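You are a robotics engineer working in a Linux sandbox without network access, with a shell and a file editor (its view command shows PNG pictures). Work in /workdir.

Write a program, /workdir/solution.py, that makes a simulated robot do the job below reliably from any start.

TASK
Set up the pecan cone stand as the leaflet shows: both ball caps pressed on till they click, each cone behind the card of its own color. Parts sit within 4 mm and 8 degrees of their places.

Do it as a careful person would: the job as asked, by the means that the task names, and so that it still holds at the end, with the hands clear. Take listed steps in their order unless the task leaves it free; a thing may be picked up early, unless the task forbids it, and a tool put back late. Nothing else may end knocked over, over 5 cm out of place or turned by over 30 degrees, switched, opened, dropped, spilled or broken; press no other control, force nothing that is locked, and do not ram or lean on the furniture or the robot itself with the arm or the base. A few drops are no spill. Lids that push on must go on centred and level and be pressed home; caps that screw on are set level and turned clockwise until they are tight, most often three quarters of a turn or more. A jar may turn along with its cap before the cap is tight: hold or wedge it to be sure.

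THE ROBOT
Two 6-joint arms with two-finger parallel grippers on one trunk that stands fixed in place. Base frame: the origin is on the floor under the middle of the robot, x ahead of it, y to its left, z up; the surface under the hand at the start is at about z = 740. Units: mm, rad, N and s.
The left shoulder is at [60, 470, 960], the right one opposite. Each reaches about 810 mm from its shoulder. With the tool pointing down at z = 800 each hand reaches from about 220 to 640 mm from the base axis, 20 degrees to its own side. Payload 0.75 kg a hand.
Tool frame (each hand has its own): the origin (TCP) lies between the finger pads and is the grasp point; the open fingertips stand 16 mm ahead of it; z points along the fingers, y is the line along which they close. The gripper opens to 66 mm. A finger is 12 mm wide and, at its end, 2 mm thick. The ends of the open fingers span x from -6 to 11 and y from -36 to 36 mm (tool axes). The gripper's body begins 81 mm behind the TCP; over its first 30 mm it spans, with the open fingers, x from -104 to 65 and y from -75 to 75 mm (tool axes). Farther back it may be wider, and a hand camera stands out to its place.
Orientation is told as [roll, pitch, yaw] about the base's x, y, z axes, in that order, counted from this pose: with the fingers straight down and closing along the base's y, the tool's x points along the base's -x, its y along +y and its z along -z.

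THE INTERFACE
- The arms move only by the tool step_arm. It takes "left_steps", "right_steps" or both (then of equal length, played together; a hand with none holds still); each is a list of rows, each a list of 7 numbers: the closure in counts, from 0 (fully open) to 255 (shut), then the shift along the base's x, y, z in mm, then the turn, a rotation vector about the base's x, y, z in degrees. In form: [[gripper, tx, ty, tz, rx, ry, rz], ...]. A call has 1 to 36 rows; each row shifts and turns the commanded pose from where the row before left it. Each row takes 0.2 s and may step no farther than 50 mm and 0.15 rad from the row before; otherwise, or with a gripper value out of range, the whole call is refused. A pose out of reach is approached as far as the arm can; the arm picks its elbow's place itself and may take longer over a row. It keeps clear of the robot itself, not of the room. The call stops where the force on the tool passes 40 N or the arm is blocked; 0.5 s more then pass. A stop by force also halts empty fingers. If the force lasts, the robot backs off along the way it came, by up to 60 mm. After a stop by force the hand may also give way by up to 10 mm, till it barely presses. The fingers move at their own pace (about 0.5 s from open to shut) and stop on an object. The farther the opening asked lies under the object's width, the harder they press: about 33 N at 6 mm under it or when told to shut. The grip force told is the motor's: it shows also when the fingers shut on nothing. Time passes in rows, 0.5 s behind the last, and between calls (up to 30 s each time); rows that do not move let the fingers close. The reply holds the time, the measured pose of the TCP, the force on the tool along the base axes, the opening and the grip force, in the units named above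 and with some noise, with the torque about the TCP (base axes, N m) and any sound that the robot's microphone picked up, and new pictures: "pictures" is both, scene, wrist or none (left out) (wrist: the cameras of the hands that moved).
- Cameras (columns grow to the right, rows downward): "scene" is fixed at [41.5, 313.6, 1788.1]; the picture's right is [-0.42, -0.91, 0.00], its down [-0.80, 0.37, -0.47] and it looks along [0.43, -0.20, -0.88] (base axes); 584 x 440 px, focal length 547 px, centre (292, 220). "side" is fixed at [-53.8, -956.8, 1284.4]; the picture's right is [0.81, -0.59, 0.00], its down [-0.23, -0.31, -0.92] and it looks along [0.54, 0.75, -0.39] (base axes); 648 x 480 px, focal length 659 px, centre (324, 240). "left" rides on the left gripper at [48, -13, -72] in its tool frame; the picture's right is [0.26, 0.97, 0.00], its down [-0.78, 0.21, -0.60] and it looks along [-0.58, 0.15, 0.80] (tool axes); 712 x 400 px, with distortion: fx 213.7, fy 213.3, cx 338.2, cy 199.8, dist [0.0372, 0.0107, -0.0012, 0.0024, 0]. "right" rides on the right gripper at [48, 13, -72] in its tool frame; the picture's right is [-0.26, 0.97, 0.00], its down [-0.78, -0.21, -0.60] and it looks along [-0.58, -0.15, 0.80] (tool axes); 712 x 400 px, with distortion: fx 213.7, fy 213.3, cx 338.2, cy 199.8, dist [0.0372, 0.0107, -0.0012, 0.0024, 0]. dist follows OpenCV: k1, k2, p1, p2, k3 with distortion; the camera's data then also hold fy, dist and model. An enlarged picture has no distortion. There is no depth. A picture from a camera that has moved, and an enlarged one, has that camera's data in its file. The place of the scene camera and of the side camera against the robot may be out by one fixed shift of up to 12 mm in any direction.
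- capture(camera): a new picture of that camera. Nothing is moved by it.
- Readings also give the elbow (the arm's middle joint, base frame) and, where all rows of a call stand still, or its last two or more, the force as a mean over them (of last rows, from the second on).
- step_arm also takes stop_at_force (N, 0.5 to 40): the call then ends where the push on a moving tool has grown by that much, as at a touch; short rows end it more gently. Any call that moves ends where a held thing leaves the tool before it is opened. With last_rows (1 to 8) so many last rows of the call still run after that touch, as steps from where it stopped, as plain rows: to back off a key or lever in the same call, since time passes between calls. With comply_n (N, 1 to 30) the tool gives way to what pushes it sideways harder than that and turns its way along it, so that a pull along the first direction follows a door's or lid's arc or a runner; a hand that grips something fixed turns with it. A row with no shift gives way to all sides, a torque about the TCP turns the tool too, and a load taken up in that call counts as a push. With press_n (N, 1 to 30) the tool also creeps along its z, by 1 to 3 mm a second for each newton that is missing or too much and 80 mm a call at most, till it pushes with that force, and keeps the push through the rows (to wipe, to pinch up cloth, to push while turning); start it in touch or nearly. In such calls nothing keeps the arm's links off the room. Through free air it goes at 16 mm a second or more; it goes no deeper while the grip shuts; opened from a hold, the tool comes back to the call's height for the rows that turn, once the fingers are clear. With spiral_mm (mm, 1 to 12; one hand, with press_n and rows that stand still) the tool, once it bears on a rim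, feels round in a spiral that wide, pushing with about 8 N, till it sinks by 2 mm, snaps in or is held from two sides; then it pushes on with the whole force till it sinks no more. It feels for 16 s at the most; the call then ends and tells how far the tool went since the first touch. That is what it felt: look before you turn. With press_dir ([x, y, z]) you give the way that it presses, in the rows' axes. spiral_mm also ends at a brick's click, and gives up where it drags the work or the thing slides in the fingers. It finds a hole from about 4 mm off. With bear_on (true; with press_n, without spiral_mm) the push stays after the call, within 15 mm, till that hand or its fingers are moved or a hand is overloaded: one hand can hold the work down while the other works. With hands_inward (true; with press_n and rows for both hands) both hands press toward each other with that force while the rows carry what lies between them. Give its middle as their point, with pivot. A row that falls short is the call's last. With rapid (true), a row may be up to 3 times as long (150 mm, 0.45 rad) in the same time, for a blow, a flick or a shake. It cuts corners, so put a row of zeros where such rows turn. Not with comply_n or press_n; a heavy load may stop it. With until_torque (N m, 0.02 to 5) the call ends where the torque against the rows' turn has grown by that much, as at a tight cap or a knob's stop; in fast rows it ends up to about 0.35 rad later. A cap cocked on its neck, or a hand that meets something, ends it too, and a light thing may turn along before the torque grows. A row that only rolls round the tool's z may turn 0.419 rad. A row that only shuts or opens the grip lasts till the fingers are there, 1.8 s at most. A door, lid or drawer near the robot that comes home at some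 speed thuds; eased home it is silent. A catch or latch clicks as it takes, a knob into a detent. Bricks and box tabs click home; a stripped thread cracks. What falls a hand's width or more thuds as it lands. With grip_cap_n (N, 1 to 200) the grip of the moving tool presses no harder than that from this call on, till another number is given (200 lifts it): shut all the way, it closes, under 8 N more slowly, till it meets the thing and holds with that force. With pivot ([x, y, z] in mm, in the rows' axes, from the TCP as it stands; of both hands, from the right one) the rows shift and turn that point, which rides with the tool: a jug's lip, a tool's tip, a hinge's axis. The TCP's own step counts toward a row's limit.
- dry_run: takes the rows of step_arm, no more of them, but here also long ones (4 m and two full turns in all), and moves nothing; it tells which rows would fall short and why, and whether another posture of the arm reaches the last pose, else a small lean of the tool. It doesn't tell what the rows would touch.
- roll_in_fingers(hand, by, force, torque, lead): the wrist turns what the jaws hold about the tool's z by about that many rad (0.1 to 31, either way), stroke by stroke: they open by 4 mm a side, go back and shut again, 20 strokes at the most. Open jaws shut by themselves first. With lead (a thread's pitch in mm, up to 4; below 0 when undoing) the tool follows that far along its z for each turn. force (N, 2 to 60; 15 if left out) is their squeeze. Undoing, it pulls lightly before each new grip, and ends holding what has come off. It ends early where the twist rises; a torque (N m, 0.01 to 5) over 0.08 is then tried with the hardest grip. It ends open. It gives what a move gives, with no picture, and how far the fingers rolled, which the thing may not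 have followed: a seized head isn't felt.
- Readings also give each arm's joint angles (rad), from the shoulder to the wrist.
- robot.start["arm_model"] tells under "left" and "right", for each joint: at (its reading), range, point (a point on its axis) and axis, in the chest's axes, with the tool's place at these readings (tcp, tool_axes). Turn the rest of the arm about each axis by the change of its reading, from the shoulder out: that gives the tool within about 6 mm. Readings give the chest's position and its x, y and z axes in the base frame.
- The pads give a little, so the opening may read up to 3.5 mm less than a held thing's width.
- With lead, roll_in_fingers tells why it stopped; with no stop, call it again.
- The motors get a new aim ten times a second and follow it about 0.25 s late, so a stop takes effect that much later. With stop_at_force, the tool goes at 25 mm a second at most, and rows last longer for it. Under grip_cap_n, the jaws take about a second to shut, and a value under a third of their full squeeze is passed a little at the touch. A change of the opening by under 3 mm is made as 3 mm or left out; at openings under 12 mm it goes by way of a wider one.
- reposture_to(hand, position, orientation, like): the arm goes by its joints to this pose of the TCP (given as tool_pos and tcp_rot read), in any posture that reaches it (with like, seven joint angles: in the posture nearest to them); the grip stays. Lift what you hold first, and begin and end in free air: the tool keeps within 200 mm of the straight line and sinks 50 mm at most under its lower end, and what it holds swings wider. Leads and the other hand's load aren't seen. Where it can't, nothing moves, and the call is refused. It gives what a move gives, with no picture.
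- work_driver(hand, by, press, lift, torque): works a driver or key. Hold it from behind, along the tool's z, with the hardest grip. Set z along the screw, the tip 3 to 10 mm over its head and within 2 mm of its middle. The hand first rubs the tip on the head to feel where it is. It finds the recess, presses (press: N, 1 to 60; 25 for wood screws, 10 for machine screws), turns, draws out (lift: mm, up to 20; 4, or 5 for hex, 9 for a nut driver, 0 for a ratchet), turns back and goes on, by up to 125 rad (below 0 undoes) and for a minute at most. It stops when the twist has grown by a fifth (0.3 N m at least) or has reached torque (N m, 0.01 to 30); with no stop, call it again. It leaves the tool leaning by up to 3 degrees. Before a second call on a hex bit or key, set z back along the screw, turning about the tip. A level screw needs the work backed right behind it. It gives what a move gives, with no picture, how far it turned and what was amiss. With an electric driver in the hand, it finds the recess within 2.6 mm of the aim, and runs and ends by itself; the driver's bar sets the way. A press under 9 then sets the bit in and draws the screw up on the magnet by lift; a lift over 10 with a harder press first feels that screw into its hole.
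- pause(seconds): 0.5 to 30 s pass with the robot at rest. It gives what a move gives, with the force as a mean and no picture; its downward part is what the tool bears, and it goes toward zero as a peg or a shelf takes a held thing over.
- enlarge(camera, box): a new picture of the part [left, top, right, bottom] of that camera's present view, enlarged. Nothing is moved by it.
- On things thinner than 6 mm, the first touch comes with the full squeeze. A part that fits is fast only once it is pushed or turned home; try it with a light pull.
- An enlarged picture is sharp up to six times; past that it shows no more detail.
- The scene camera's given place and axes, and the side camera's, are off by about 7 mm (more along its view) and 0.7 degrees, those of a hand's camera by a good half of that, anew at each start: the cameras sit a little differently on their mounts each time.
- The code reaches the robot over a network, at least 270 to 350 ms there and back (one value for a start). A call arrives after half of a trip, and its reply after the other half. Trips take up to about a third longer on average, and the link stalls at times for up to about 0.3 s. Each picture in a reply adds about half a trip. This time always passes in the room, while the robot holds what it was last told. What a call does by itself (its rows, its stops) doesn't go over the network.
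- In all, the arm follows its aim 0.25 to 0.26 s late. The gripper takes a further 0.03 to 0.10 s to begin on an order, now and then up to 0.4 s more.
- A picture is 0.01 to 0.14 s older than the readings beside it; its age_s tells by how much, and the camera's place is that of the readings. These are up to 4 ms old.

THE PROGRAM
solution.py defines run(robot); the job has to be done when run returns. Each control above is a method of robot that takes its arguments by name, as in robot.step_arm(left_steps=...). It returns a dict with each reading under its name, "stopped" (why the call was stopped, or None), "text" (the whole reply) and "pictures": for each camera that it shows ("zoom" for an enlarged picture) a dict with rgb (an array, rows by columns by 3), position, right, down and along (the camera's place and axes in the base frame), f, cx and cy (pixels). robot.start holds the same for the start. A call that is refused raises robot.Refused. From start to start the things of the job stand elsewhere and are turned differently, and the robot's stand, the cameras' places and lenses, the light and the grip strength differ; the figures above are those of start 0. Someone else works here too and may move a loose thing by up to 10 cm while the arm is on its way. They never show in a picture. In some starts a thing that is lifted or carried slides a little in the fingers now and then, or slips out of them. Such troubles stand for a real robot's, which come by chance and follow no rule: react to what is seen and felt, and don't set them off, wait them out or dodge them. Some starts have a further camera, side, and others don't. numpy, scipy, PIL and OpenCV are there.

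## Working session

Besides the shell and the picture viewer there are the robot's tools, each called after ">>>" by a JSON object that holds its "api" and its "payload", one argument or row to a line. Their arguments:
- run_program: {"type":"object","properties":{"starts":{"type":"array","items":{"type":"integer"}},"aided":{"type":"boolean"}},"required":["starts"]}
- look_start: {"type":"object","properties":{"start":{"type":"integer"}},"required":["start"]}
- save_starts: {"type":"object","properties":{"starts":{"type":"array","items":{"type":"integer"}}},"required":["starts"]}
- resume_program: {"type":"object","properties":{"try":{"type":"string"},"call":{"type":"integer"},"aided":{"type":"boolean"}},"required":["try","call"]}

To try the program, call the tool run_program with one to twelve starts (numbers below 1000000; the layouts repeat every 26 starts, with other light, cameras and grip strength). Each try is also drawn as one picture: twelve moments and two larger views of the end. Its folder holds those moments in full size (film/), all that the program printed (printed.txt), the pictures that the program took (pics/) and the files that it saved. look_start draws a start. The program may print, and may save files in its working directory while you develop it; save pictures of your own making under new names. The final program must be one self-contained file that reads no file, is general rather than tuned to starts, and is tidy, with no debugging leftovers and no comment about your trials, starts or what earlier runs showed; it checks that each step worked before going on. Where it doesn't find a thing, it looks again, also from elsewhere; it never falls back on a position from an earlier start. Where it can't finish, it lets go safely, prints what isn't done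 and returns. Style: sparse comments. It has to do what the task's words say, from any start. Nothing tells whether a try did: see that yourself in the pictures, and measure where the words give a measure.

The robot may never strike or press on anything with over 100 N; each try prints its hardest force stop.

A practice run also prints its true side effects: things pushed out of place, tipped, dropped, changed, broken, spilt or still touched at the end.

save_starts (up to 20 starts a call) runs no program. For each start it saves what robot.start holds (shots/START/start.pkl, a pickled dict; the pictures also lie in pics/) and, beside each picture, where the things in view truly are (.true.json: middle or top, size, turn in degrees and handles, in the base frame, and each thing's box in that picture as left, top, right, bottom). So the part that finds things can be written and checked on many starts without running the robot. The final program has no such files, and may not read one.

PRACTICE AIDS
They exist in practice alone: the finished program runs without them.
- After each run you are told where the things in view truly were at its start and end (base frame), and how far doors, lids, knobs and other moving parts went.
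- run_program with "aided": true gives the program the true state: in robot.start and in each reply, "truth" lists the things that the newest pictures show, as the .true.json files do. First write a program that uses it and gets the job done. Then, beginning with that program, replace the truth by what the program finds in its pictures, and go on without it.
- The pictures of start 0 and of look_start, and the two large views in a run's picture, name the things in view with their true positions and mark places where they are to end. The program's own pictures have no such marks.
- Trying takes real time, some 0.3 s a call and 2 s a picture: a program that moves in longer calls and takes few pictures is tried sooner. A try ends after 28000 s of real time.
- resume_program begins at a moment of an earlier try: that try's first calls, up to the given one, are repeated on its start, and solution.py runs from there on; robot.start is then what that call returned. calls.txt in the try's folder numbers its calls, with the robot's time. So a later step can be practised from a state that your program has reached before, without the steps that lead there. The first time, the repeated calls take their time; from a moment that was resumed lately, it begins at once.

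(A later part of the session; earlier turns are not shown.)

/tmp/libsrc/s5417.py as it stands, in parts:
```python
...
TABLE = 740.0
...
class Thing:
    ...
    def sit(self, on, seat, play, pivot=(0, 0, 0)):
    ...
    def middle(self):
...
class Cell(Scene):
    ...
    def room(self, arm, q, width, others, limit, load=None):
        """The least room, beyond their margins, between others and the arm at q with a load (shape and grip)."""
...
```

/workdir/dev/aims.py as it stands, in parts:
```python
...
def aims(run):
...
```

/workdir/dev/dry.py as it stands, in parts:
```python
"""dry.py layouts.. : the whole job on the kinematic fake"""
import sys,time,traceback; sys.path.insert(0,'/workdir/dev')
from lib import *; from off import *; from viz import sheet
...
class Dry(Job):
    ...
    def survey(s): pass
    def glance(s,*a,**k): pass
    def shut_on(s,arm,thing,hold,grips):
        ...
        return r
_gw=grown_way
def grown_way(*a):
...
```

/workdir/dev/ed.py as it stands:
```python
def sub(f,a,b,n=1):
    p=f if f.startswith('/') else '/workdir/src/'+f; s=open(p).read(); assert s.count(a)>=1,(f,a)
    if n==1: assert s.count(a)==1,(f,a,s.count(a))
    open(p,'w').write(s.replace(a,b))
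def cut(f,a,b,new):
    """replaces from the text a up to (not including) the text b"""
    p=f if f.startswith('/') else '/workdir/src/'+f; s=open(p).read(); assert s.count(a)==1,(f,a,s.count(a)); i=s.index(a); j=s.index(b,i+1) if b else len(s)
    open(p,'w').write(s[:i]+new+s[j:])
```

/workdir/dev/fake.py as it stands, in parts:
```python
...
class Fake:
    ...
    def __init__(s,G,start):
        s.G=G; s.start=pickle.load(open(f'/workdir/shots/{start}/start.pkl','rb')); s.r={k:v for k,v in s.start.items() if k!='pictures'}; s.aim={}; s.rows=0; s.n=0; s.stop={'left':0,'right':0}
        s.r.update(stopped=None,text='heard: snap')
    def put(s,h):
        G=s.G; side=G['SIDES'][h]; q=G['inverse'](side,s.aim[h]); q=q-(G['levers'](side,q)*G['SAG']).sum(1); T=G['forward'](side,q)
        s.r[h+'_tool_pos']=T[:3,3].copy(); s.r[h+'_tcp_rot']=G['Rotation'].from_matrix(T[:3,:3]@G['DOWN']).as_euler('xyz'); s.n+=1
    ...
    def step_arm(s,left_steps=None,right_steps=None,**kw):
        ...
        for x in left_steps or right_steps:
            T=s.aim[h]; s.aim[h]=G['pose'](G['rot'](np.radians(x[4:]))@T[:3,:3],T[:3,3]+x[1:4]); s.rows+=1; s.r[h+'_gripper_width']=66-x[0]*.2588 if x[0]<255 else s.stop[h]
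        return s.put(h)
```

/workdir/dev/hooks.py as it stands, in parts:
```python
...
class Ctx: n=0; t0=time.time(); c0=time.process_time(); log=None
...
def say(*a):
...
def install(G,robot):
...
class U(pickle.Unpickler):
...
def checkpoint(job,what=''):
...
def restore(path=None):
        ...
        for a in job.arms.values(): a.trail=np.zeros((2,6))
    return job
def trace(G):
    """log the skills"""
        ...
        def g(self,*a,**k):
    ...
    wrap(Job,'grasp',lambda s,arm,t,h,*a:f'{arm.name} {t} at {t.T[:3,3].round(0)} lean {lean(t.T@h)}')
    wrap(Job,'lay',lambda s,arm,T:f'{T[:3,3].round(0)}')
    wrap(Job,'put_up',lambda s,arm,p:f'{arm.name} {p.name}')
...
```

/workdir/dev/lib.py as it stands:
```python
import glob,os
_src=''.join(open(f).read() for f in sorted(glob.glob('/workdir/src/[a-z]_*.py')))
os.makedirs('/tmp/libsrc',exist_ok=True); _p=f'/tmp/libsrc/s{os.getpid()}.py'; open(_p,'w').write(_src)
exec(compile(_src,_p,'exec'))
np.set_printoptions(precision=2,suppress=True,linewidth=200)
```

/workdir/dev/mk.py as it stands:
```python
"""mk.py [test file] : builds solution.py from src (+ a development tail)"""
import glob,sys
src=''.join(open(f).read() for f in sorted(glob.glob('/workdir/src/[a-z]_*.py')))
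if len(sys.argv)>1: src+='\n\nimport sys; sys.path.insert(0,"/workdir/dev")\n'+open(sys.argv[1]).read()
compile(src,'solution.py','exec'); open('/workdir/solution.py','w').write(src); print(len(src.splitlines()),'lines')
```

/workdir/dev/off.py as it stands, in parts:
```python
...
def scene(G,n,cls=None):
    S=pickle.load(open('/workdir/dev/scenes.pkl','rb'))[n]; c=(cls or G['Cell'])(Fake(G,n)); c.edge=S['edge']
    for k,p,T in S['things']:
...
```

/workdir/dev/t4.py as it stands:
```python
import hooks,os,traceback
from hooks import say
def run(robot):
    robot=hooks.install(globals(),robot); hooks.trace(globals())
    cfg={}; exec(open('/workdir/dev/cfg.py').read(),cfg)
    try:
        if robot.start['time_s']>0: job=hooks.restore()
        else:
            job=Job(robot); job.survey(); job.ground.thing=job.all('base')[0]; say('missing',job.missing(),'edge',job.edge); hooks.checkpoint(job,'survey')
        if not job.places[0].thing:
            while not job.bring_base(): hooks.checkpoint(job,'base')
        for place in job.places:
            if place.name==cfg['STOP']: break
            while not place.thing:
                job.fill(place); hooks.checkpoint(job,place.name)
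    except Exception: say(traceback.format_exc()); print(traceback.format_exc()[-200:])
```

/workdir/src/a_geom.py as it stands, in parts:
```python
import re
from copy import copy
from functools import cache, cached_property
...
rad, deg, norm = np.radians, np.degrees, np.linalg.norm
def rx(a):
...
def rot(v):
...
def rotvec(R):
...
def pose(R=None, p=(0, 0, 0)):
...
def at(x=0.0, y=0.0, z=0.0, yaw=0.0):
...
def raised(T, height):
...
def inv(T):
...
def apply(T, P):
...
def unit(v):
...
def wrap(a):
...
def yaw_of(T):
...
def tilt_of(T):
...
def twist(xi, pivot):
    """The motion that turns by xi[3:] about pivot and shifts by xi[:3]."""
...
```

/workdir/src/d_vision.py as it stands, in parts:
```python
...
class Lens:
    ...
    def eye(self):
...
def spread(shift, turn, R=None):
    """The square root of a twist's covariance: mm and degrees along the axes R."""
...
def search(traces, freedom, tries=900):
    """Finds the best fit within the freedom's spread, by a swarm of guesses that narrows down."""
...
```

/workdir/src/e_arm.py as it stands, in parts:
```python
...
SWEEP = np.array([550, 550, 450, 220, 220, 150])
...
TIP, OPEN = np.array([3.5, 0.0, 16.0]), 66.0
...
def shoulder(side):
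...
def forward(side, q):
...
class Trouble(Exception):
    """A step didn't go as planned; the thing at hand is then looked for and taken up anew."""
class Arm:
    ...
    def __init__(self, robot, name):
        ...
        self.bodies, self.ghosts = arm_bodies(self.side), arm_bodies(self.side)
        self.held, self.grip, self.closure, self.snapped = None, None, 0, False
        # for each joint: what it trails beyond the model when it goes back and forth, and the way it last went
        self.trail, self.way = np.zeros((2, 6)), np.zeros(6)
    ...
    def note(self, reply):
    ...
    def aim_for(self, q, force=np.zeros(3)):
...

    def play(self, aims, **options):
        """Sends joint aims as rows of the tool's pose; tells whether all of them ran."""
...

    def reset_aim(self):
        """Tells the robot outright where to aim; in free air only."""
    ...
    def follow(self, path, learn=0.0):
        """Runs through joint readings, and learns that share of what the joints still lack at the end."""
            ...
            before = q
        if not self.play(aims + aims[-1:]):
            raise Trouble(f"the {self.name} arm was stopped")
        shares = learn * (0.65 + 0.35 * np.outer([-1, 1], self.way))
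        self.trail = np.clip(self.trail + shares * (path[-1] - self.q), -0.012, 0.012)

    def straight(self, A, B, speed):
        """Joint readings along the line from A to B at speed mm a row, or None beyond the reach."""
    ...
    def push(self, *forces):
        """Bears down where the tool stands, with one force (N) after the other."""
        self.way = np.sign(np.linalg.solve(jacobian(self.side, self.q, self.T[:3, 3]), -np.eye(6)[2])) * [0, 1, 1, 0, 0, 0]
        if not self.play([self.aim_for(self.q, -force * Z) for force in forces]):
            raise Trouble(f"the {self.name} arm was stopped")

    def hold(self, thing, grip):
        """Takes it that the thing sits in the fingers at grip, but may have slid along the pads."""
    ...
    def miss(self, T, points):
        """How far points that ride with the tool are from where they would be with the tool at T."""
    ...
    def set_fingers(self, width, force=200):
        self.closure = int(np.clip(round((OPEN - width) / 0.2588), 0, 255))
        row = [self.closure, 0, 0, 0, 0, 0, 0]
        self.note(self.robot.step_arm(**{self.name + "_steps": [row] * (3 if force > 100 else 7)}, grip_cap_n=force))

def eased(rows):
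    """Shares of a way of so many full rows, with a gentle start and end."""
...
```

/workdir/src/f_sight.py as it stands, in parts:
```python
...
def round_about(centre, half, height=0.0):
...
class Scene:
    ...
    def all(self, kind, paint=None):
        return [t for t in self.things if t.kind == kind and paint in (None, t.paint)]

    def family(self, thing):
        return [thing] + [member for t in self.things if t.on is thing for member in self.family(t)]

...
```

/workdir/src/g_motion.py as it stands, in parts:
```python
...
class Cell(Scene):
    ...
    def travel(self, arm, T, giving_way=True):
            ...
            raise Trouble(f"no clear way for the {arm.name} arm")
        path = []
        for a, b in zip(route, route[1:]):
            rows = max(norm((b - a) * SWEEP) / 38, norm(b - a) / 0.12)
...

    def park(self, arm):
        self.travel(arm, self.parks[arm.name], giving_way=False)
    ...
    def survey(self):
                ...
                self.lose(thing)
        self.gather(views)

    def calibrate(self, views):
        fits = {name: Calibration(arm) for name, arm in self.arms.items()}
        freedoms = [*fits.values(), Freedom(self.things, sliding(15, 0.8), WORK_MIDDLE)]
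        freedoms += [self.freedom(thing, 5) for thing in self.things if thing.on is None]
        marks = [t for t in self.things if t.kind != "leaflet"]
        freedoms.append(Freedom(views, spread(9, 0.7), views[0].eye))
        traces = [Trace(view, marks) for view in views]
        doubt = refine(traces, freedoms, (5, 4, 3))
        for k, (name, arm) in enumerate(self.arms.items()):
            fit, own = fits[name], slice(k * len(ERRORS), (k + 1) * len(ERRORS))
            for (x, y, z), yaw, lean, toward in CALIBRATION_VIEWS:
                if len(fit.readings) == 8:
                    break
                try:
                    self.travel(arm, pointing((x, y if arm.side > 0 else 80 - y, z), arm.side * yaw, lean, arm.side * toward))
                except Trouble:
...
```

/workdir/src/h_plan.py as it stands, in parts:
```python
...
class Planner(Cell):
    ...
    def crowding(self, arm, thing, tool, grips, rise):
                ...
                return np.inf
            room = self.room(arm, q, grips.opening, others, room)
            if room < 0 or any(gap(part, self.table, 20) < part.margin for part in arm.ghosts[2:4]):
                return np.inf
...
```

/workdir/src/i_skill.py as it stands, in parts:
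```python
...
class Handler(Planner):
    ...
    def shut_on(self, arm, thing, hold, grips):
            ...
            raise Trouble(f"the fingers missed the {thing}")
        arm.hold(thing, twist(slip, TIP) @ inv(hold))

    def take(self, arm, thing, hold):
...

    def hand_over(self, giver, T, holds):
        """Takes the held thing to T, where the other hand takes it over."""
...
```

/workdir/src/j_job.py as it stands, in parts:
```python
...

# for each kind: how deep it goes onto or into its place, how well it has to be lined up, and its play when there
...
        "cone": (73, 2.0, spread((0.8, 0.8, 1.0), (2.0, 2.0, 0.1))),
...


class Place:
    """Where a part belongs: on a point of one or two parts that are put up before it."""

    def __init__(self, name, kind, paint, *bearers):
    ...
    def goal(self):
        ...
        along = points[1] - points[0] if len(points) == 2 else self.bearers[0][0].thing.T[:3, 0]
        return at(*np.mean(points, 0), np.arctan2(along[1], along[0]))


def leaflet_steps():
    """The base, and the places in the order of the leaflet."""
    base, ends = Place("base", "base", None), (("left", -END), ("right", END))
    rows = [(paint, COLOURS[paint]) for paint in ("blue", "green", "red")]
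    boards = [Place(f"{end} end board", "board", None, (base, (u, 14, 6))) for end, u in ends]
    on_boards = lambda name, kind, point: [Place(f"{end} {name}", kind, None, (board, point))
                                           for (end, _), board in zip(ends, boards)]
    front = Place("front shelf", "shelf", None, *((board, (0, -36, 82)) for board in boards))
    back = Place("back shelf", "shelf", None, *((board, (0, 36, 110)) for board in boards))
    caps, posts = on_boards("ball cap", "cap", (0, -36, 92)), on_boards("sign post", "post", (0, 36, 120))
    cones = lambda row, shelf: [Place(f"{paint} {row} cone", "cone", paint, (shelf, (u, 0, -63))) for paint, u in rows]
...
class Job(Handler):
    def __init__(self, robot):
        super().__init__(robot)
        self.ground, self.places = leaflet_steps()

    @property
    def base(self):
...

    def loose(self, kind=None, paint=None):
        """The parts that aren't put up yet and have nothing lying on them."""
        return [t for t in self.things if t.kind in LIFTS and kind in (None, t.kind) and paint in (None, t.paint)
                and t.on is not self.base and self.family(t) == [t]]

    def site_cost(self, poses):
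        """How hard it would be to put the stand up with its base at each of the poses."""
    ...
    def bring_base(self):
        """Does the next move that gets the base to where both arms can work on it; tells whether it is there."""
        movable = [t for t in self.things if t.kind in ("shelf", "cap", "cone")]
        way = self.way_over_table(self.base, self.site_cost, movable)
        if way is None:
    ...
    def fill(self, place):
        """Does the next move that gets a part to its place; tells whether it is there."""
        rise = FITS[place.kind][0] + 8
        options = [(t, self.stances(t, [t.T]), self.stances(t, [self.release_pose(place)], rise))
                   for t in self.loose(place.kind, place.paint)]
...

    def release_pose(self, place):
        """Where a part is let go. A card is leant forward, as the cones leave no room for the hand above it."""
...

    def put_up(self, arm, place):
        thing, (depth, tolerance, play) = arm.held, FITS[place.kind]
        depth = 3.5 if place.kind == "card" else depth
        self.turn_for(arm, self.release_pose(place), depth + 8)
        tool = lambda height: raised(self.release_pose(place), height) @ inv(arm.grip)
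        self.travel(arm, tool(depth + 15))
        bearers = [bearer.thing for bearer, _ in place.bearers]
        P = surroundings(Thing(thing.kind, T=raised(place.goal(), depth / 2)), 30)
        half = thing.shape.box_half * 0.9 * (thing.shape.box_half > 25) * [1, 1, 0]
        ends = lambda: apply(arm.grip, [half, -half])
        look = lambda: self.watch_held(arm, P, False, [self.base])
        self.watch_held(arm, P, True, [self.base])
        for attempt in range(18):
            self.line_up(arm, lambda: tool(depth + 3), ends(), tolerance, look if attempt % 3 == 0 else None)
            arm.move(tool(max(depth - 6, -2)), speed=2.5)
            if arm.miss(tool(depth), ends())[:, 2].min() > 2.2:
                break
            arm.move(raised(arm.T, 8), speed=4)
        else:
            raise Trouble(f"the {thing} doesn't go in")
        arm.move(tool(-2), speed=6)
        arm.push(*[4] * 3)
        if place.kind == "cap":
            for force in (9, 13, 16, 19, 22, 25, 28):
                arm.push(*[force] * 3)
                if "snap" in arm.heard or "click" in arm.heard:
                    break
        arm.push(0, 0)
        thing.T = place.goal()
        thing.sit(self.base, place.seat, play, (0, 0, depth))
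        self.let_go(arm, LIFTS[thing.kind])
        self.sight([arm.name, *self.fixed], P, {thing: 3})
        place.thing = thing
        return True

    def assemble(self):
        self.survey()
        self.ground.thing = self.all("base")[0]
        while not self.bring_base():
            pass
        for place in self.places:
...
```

```bash
cd /workdir; cat > /tmp/e8.py <<'E'
import sys; sys.path.insert(0,'/workdir/dev')
from ed import *
# ---- arm
sub('e_arm.py','''        self.held, self.grip, self.closure, self.snapped = None, None, 0, False
''','''        self.closure, self.snapped = 0, False
        # the thing in the fingers, its pose in the tool's frame, and the opening below which it has left them
        self.held, self.grip, self.least_width = None, None, 0.0
''')
cut('e_arm.py','    def play(self','    def reset_aim','''    def play(self, aims):
        """Sends joint aims as rows of the tool's pose."""
        self.snapped = False
        for first in range(0, len(aims), 36):
            rows = []
            for q in aims[first:first + 36]:
                T = forward(self.side, q)
                step = np.r_[T[:3, 3] - self.aim[:3, 3], deg(rotvec(T[:3, :3] @ self.aim[:3, :3].T))]
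                step /= max(1, norm(step[:3]) / 49, norm(step[3:]) / 8.5)
                rows.append([self.closure, *step.tolist()])
                self.aim = pose(rot(rad(step[3:])) @ self.aim[:3, :3], self.aim[:3, 3] + step[:3])
            self.send(rows)

    def send(self, rows, **options):
        reply = self.robot.step_arm(**{self.name + "_steps": rows}, **options)
        self.note(reply)
        self.snapped |= bool(re.search("heard:.*(snap|click)", reply["text"]))
        if reply["stopped"]:
            self.aim, self.aim_known = forward(self.side, self.q), False
            if "left the tool" in reply["stopped"]:
                self.least_width = np.inf
        if self.has_dropped:
            raise Trouble(f"the {self.held} slipped out of the {self.name} hand")
        if reply["stopped"]:
            raise Trouble(f"the {self.name} arm was stopped")

    @property
    def has_dropped(self):
        return self.held is not None and self.width < self.least_width

''')
sub('e_arm.py','''        if not self.play(aims + aims[-1:]):
            raise Trouble(f"the {self.name} arm was stopped")
''','''        self.play(aims + aims[-1:])
''')
sub('e_arm.py','''        if not self.play([self.aim_for(self.q, -force * Z) for force in forces]):
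            raise Trouble(f"the {self.name} arm was stopped")
''','''        self.play([self.aim_for(self.q, -force * Z) for force in forces])
''')
sub('e_arm.py','''        row = [self.closure, 0, 0, 0, 0, 0, 0]
        self.note(self.robot.step_arm(**{self.name + "_steps": [row] * (3 if force > 100 else 7)}, grip_cap_n=force))''',
'''        self.send([[self.closure, 0, 0, 0, 0, 0, 0]] * (3 if force > 100 else 7), grip_cap_n=force)''')
sub('e_arm.py','''    def straight(self, A''','''    def sweep(self, route, speed=38.0):
        """Goes through joint readings, by straight lines in the joints' space."""
        path = []
        for a, b in zip(route, route[1:]):
            rows = max(norm((b - a) * SWEEP), 315 * norm(b - a)) / speed
            if rows > 0.05:
                path += [a + (b - a) * t for t in eased(rows)]
        self.follow(path or route[-1:], 0.25)

    def straight(self, A''')
cut('g_motion.py','        path = []\n        for a, b in zip(route','    def park(self','''        arm.sweep(route)

''')
sub('i_skill.py','''        arm.hold(thing, twist(slip, TIP) @ inv(hold))
''','''        arm.least_width = 0.7 * arm.width - 0.2
        arm.hold(thing, twist(slip, TIP) @ inv(hold))
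''')

# ---- looking about
sub('g_motion.py','''        self.gather(views)

    def calibrate''','''        self.gather(views)

    def look_about(self):
        """Searches the table for lost parts with the hands' cameras, first where such a part last was."""
        wanted = lambda: [group[0] for group in self.lost if group[0].kind != "leaflet"]
        spots = [np.array([x, y, TABLE]) for x in (340, 520, 700) for y in (-390, -130, 130, 390)]
        while wanted() and spots:
            spot = spots.pop(np.argmin([norm(spot - wanted()[0].middle) for spot in spots]))
            arm = self.arms["left" if spot[1] > 0 else "right"]
            ahead = unit((spot - shoulder(arm.side)) * [1, 1, 0])
            heading = deg(np.arctan2(ahead[1], ahead[0]))
            lean = np.clip((norm(spot - shoulder(arm.side)) - 420) / 10, 0, 30)
            with suppress(Trouble):
                self.travel(arm, pointing(spot - (40 + 5 * lean) * ahead + 240 * Z, heading, lean, heading))
                self.gather([self.snap(arm.name, round_about(spot, 150))], spot, (160, 190))

    def calibrate''')
sub('a_geom.py','from copy import copy','from contextlib import suppress\nfrom copy import copy')

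sub('i_skill.py','''    def hand_over(self''','''    def back_off(self, arm):
        """Gets a hand clear of what it was working on; it keeps what it has lifted."""
        thing = arm.held
        if arm.has_dropped:
            self.lose(thing)
            arm.held = None
        elif thing and thing.kind in SLIDES and thing.T[2, 3] < TABLE + 4:
            thing.T, thing.on, arm.held = at(*thing.T[:2, 3], TABLE, yaw_of(thing.T)), None, None
        if arm.closure == 255 and not arm.held:
            arm.set_fingers(arm.width + 8)
        if arm.T[2, 3] < 1000:
            arm.sweep([arm.q, self.above(arm, arm.q, arm.T[2, 3] + 45)], speed=8)

    def recover(self):
        """Gets both hands out of the way, and looks where everything is."""
        arms = sorted(self.arms.values(), key=lambda arm: arm.held is not None)
        for arm in arms:
            self.back_off(arm)
        for arm in arms + arms[:1]:
            with suppress(Trouble):
                self.park(arm)
        views = [view for camera in self.fixed for view in self.overview(camera)]
        self.review(views)
        self.gather(views)
        self.look_about()

    def hand_over(self''')

# ---- job
cut('j_job.py','# for each kind: how deep','class Place','''# for each kind: how deep it goes onto or into its place, how well it has to be lined up, and its play when there
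FITS = {"board": (10, 0.8, spread((0.4, 0.5, 0.3), (0.2, 0.6, 0.3))),
        "shelf": (22, 1.0, spread((0.8, 0.5, 0.4), (0.3, 0.2, 0.3))),
        "cap": (12, 0.9, spread((0.8, 0.6, 1.0), 0.1)),
        "cone": (73, 1.0, spread((0.8, 0.8, 1.0), (2.0, 2.0, 0.1))),
        "post": (12, 0.9, spread((0.8, 0.6, 0.5), (0.6, 0.6, 0.1))),
        "sign": (14, 1.0, spread((1.2, 0.8, 0.5), (1.0, 0.2, 0.4))),
        "card": (10, 0.8, spread((0.4, 0.4, 0.7), (2.5, 0.5, 0.5)))}
# the cones leave no room for the hand right above a card, so it goes in leaning forward
CARD_LEAN = rad(11.5)


''')
sub('j_job.py','''        return at(*np.mean(points, 0), np.arctan2(along[1], along[0]))
''','''        return at(*np.mean(points, 0), np.arctan2(along[1], along[0]))

    def entry(self):
        return self.goal() @ pose(rx(CARD_LEAN)) if self.kind == "card" else self.goal()

    def holds(self, thing, slack=1.0):
        """Whether a thing sits well in this place."""
        off = apply(inv(self.goal()), [thing.middle])[0] - thing.shape.middle
        ends = thing.shape.box_half * [1, 1, 0] * np.array([[1], [-1]]) * (thing.shape.box_half > 25)
        high = abs(apply(thing.T, ends)[:, 2] - self.goal()[2, 3]).max()
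        leaning = deg(tilt_of(thing.T)) - 2.5 * (self.kind == "card")
        return norm(off) < 3.2 * slack and high < 2.8 * slack and (leaning < 5 * slack or self.kind == "cap")
''')
cut('j_job.py','        return [t for t in self.things if t.kind in LIFTS and kind in','    def site_cost','''        return [t for t in self.things if t.kind == kind and paint in (None, t.paint)
                and all(t is not place.thing for place in self.places) and self.family(t) == [t]]

''')
sub('j_job.py','def loose(self, kind=None, paint=None)','def loose(self, kind, paint)')
sub('j_job.py','''        movable = [t for t in self.things if t.kind in ("shelf", "cap", "cone")]
''','''        self.empty_hands()
        if not self.all("base") or not self.all("rack"):
            raise Trouble("the base or the rack of parts isn't to be found")
        self.ground.thing = self.all("base")[0]
        movable = [t for t in self.things if t.kind in ("shelf", "cap", "cone")]
''')
sub('j_job.py','''        rise = FITS[place.kind][0] + 8
        options = [(t, self.stances(t, [t.T]), self.stances(t, [self.release_pose(place)], rise))''','''        if self.base not in self.things:
            raise Trouble("the stand isn't to be found")
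        for arm in self.arms.values():
            if arm.held and (arm.held.kind == "card" or self.troubles % 2):
                return self.put_up(arm, place)
        self.empty_hands()
        rise = FITS[place.kind][0] + 8
        options = [(t, self.stances(t, [t.T]), self.stances(t, [place.entry()], rise))''')
sub('j_job.py','''        self.ground, self.places = leaflet_steps()
''','''        self.ground, self.places = leaflet_steps()
        self.troubles = 0
''')
cut('j_job.py','    def release_pose(self',None,'''    def put_up(self, arm, place):
        thing, (depth, tolerance, play) = arm.held, FITS[place.kind]
        self.best_stance(arm, [place.entry()], depth + 8)
        tool = lambda height: raised(place.entry(), height) @ inv(arm.grip)
        self.travel(arm, tool(depth + 15))
        P = surroundings(Thing(thing.kind, T=raised(place.goal(), depth / 2)), 30)
        self.watch_held(arm, P, [self.base])
        if place.kind == "cone":
            depth = 25
            arm.move(tool(depth + 20), speed=8)
        half = thing.shape.box_half * 0.9 * (thing.shape.box_half > 25) * [1, 1, 0]
        ends = lambda: apply(arm.grip, [half, -half])
        look = lambda: self.watch_held(arm, P, [self.base], 2)
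        for attempt in range(18):
            self.line_up(arm, lambda: tool(depth + 3), ends(), tolerance, look if attempt % 3 == 0 else None)
            arm.move(tool(depth - (4.5 if place.kind == "card" else 6)), speed=2.5)
            if arm.miss(tool(depth), ends())[:, 2].min() > 2.2 and self.seat(arm, place, look):
                break
            arm.move(raised(arm.T, 3 + max(arm.miss(tool(depth + 3), ends())[:, 2].max(), 3)), speed=4)
        else:
            raise Trouble(f"the {thing} doesn't go in")
        snapped = place.kind != "cap" or self.press_home(arm)
        thing.sit(self.base, place.seat, play, (0, 0, FITS[place.kind][0]))
        if place.kind == "cap":
            thing.T = place.goal()
        self.let_go(arm, LIFTS[thing.kind])
        if not snapped:
            self.press_cap(arm, place)
        self.sight([arm.name, *self.fixed], P, {thing: 3})
        if place.holds(thing):
            place.thing = thing
        return place.thing is not None

    def seat(self, arm, place, look):
        """Takes a part that has entered its place all the way down; tells whether it got there."""
        thing, goal = arm.held, place.goal()
        if place.kind == "cone":
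            arm.move(raised(goal, 1) @ inv(arm.grip), speed=5)
            return True
        if place.kind == "card":
            goal = goal @ pose(rx(CARD_LEAN / 2))
            arm.hold(thing, arm.grip @ twist(np.r_[0, 0, 0, -CARD_LEAN / 2, 0, 0], thing.pivot))
        arm.move(raised(goal, -2) @ inv(arm.grip), speed=5)
        if place.kind == "cap":
            return thing.T[2, 3] < goal[2, 3] + 5
        for force in (4, 7, 11):
            arm.push(force, force, force, 0, 0)
            if thing.T[2, 3] < goal[2, 3] + 1:
                break
        look()
        return place.holds(thing, 1.3)

    def press_home(self, arm):
        """Bears down harder and harder till a cap snaps on, or the fingers slide; tells whether it snapped."""
        lowest = arm.T[2, 3] - 4.5
        for force in (9, 13, 16, 19, 22, 25, 28):
            if arm.snapped or arm.T[2, 3] < lowest:
                break
            arm.push(force, force, force)
        snapped = arm.snapped
        arm.push(0, 0)
        return snapped

    def press_cap(self, arm, place):
        """Presses a cap that sits on its peg with the tips of the fingers."""
        arm.set_fingers(7)
        tool = lambda height: pose(arm.T[:3, :3], apply(place.goal(), (0, 0, 23 + height)) - arm.T[:3, :3] @ TIP)
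        self.line_up(arm, lambda: tool(6), [TIP], 1.0)
        arm.move(tool(-1), speed=2.5)
        snapped = self.press_home(arm)
        arm.move(raised(arm.T, 25), speed=10)
        if not snapped:
            raise Trouble(f"the {place.name} doesn't click")

    def empty_hands(self):
        for arm in self.arms.values():
            if arm.held:
                self.set_aside(arm)

    def persist(self, move, *arguments):
        """Repeats a move, recovering from what goes wrong, till it tells that its step is done."""
        self.troubles, upset = 0, False
        for _ in range(20):
            try:
                if upset:
                    self.recover()
                upset = False
                if move(*arguments):
                    return
            except (Trouble, self.robot.Refused) as trouble:
                print(f"{trouble}; looking again")
                self.troubles, upset = self.troubles + 1, True
                if self.troubles > 8:
                    raise
        raise Trouble("many moves led nowhere")

    def assemble(self):
        self.survey()
        self.look_about()
        self.persist(self.bring_base)
        for place in self.places:
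            self.persist(self.fill, place)
        for arm in self.arms.values():
            self.park(arm)
''')
sub('/workdir/dev/hooks.py',"""    return job
""","""    G=Ctx.G
    if not hasattr(job,'lost'):
        job.lost=[]; job.troubles=0
        for t in job.things: t.rests=G['RESTS'].get(t.kind,[(np.eye(4),360)])
        for a in job.arms.values(): a.least_width=0; a.snapped=False
    return job
""")
sub('/workdir/dev/hooks.py',"    wrap(Job,'lay',","""    wrap(Job,'recover',lambda s:'...',lambda s,r:f'lost {[str(g[0]) for g in s.lost]}')
    wrap(Job,'review',None,lambda s,r,*a:f'{[(str(t),t.middle.round(0).tolist(),t in s.things) for t in r]}')
    wrap(G['Place'],'holds',None,lambda s,r,t,*a:f'{r} {s.name} off {(G["apply"](G["inv"](s.goal()),t.middle)-t.shape.middle).round(1)} tilt {np.degrees(G["tilt_of"](t.T)):.1f}')
    def tr(self,*a): say('TROUBLE',*a); Exception.__init__(self,*a)
    G['Trouble'].__init__=tr
    wrap(Job,'lay',""")
open('/workdir/dev/t4.py','w').write('''import hooks,os,traceback
from hooks import say
def run(robot):
    robot=hooks.install(globals(),robot); hooks.trace(globals())
    cfg={}; exec(open('/workdir/dev/cfg.py').read(),cfg)
    try:
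        if robot.start['time_s']>0: job=hooks.restore()
        else:
            job=Job(robot); job.survey(); job.look_about(); say('lost',[str(g[0]) for g in job.lost],'edge',job.edge); hooks.checkpoint(job,'survey')
        def move(f,*a):
            r=f(*a); hooks.checkpoint(job,a[0].name if a else 'base'); return r
        if not job.places[0].thing: job.persist(move,job.bring_base)
        for place in job.places:
            if place.name==cfg['STOP']: break
            if not place.thing: job.persist(move,job.fill,place)
        for arm in job.arms.values(): job.park(arm)
    except Exception: say(traceback.format_exc()); print(traceback.format_exc()[-200:])
''')
E
python3 /tmp/e8.py; python3 dev/mk.py dev/t4.py; export OMP_NUM_THREADS=1; sed -i 's/    def glance(s,\*a,\*\*k): pass/    def snap(s,*a): s.pics+=1\n    def fit(s,v,focus): return [1]*len(focus)\n    def review(s,*a): return []\n    def look_about(s): pass\n    def recover(s): raise RuntimeError(traceback.format_exc())/' dev/dry.py; sed -i "s/c.edge=S\['edge'\]/c.edge=S['edge']; c.lost=[]/" dev/off.py; timeout 500 python3 dev/dry.py 0
```

```text
2224 lines
the shelf sits awkwardly in the fingers; looking again
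0 Traceback (most recent call last):
  File "/workdir/dev/dry.py", line 40, in <module>
    c.assemble(); res='ok'
    ~~~~~~~~~~^^
  File "/tmp/libsrc/s5589.py", line 2200, in assemble
    self.persist(self.bring_base)
    ~~~~~~~~~~~~^^^^^^^^^^^^^^^^^
  File "/tmp/libsrc/s5589.py", line 2186, in persist
    self.recover()
    ~~~~~~~~~~~~^^
  File "/workdir/dev/dry.py", line 12, in recover
    def recover(s): raise RuntimeError(traceback.format_exc())
                    ^^^^^^^^^^^^^^^^^^^^^^^^^^^^^^^^^^^^^^^^^^
RuntimeError: NoneType: None

 26s calls 31 rows 311 pics 10
   L:shelf10 lay(321,374,0) L:shelf10 lay(332,374,10)
```

```bash
cd /workdir; cat > /tmp/e9.py <<'E'
import sys; sys.path.insert(0,'/workdir/dev')
from ed import *
sub('/workdir/dev/fake.py',"q=q-(G['levers'](side,q)*G['SAG']).sum(1); T=","""q0=s.q.get(h,q); a=q
        for _ in range(3):
            sag=(G['levers'](side,q)*G['SAG']).sum(1); F=G['FRICTION']+G['FRICTION_GROWTH']*abs(sag); q=np.clip(q0,a-sag-F,a-sag+F)
        s.q[h]=q; T=""")
sub('/workdir/dev/fake.py',"s.aim={};","s.aim={}; s.q={};")
sub('/workdir/dev/fake.py',"if x[0]<255 else s.stop[h]\n","if x[0]<255 else s.stop[h]; s.put(h); s.n-=1\n")
sub('h_plan.py','''            room = self.room(arm, q, grips.opening, others, room)
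            if room < 0 or''','''            room = self.room(arm, q, grips.opening, others, room)
            if room < (-2.5 if thing is arm.held else 0) or''')
E
python3 /tmp/e9.py; export OMP_NUM_THREADS=1; timeout 500 python3 dev/dry.py 0 & timeout 500 python3 dev/dry.py 1; wait; python3 dev/mk.py dev/t4.py
```

```text
the board doesn't go in; looking again
0 Traceback (most recent call last):
  File "/workdir/dev/dry.py", line 40, in <module>
    c.assemble(); res='ok'
    ~~~~~~~~~~^^
  File "/tmp/libsrc/s5609.py", line 2202, in assemble
    self.persist(self.fill, place)
    ~~~~~~~~~~~~^^^^^^^^^^^^^^^^^^
  File "/tmp/libsrc/s5609.py", line 2186, in persist
    self.recover()
    ~~~~~~~~~~~~^^
  File "/workdir/dev/dry.py", line 12, in recover
    def recover(s): raise RuntimeError(traceback.format_exc())
                    ^^^^^^^^^^^^^^^^^^^^^^^^^^^^^^^^^^^^^^^^^^
RuntimeError: NoneType: None

 53s calls 149 rows 1279 pics 109
   L:shelf10 lay(321,374,0) L:shelf10 lay(332,374,10) L:base15 slid(412,25,-5) R:board10
the board doesn't go in; looking again
1 Traceback (most recent call last):
  File "/workdir/dev/dry.py", line 40, in <module>
    c.assemble(); res='ok'
    ~~~~~~~~~~^^
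  File "/tmp/libsrc/s5608.py", line 2202, in assemble
    self.persist(self.fill, place)
    ~~~~~~~~~~~~^^^^^^^^^^^^^^^^^^
  File "/tmp/libsrc/s5608.py", line 2186, in persist
    self.recover()
    ~~~~~~~~~~~~^^
  File "/workdir/dev/dry.py", line 12, in recover
    def recover(s): raise RuntimeError(traceback.format_exc())
                    ^^^^^^^^^^^^^^^^^^^^^^^^^^^^^^^^^^^^^^^^^^
RuntimeError: NoneType: None

 61s calls 147 rows 1260 pics 107
   L:shelf10 lay(271,352,0) L:shelf10 lay(282,352,10) L:base0 slid(393,41,-10) R:board20
2224 lines
```

```bash
cd /workdir; python3 - <<'E'
import sys; sys.path.insert(0,'/workdir/dev')
from ed import *
sub('/workdir/dev/dry.py',"_gw=grown_way","def _push(s,*f): s.snapped=True\nArm.push=_push\n_gw=grown_way")
E
export OMP_NUM_THREADS=1; (timeout 900 python3 dev/dry.py 0 > /tmp/dry0.txt 2>&1 &); ls runs/026_start0/ck; tail -3 runs/026_start0/calls.txt; head -3 runs/026_start0/calls.txt
```

```text
320.npy
320.pkl
348.npy
348.pkl
355 885.2 s step_arm
356 887.5 s step_arm
357 889.9 s step_arm
1 1.3 s reposture_to
2 5.6 s step_arm
3 6.6 s reposture_to
```

>>> {"api": "resume_program", "payload": {
  "try": "026_start0",
  "call": 348
}}

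```text
start 0: the program ran to its end; ended at 1609 s after 341 calls; force stops 0; side effects: none; picture: runs/027_start0/film.png
truly, at the start (base frame, mm): stand base middle [592.0, 70.0, 748.0], turned -85.0 degrees; end board middle [510.0, -123.0, 812.0], turned -86.0 degrees; cone shelf middle [355.0, 70.0, 745.0], turned -90.0 degrees; sign post middle [558.0, -220.0, 788.0], turned -86.0 degrees; end board middle [513.0, -173.0, 812.0], turned -86.0 degrees; cone shelf middle [441.0, 55.0, 745.0], turned -92.0 degrees; sign post middle [474.0, -225.0, 788.0], turned -86.0 degrees; sign board middle [516.0, -409.0, 762.0], turned -164.0 degrees; red pecan cone middle [455.0, 255.0, 753.0], turned -90.0 degrees; red pecan cone middle [615.0, 331.0, 753.0], turned -90.0 degrees; red flavor card middle [524.0, -286.0, 766.0], turned -86.0 degrees; green pecan cone middle [455.0, 331.0, 753.0], turned -90.0 degrees; green pecan cone middle [615.0, 407.0, 753.0], turned -90.0 degrees; green flavor card middle [572.0, -283.0, 766.0], turned -86.0 degrees; blue pecan cone middle [455.0, 407.0, 753.0], turned -90.0 degrees; blue pecan cone middle [615.0, 255.0, 753.0], turned -90.0 degrees
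truly, at the end (base frame, mm): stand base middle [432.0, 31.0, 748.0], turned -5.0 degrees; end board middle [545.0, 35.0, 812.0], turned -5.0 degrees; cone shelf middle [436.0, 81.0, 861.0], turned -5.0 degrees; sign post middle [548.0, 71.0, 908.0], turned -5.0 degrees; end board middle [322.0, 55.0, 812.0], turned -5.0 degrees; cone shelf middle [430.0, 9.0, 833.0], turned -5.0 degrees; sign post middle [325.0, 91.0, 908.0], turned -140.0 degrees; sign board middle [437.0, 81.0, 959.0], turned 175.0 degrees; red pecan cone middle [369.0, 87.0, 854.0], turned -77.0 degrees; red pecan cone middle [615.0, 331.0, 753.0], turned -90.0 degrees; red flavor card middle [521.0, -289.0, 766.0], turned -85.0 degrees; green pecan cone middle [436.0, 81.0, 854.0], turned -67.0 degrees; green pecan cone middle [615.0, 407.0, 753.0], turned -90.0 degrees; green flavor card middle [569.0, -285.0, 766.0], turned -85.0 degrees; blue pecan cone middle [504.0, 75.0, 854.0], turned -158.0 degrees; blue pecan cone middle [491.0, 238.0, 753.0], turned 105.0 degrees
the blue cone isn't to be seen where it should be; looking again
the blue cone isn't to be seen where it should be; looking again
the blue cone isn't to be seen where it should be; looking again
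the blue cone isn't to be seen where it should be; looking again
the blue cone isn't to be seen where it should be; looking again
the blue cone isn't to be seen where it should be; looking again
the blue cone isn't to be seen where it should be; looking again
the blue cone isn't to be seen where it should be; looking again
the blue cone isn't to be seen where it should be; looking again
 r=f(self,*a,**k)
  File "solution.py", line 1791, in grasp
    raise Trouble(f"the {thing} isn't to be seen where it should be")
<run_path>.Trouble: the blue cone isn't to be seen where it should be
```

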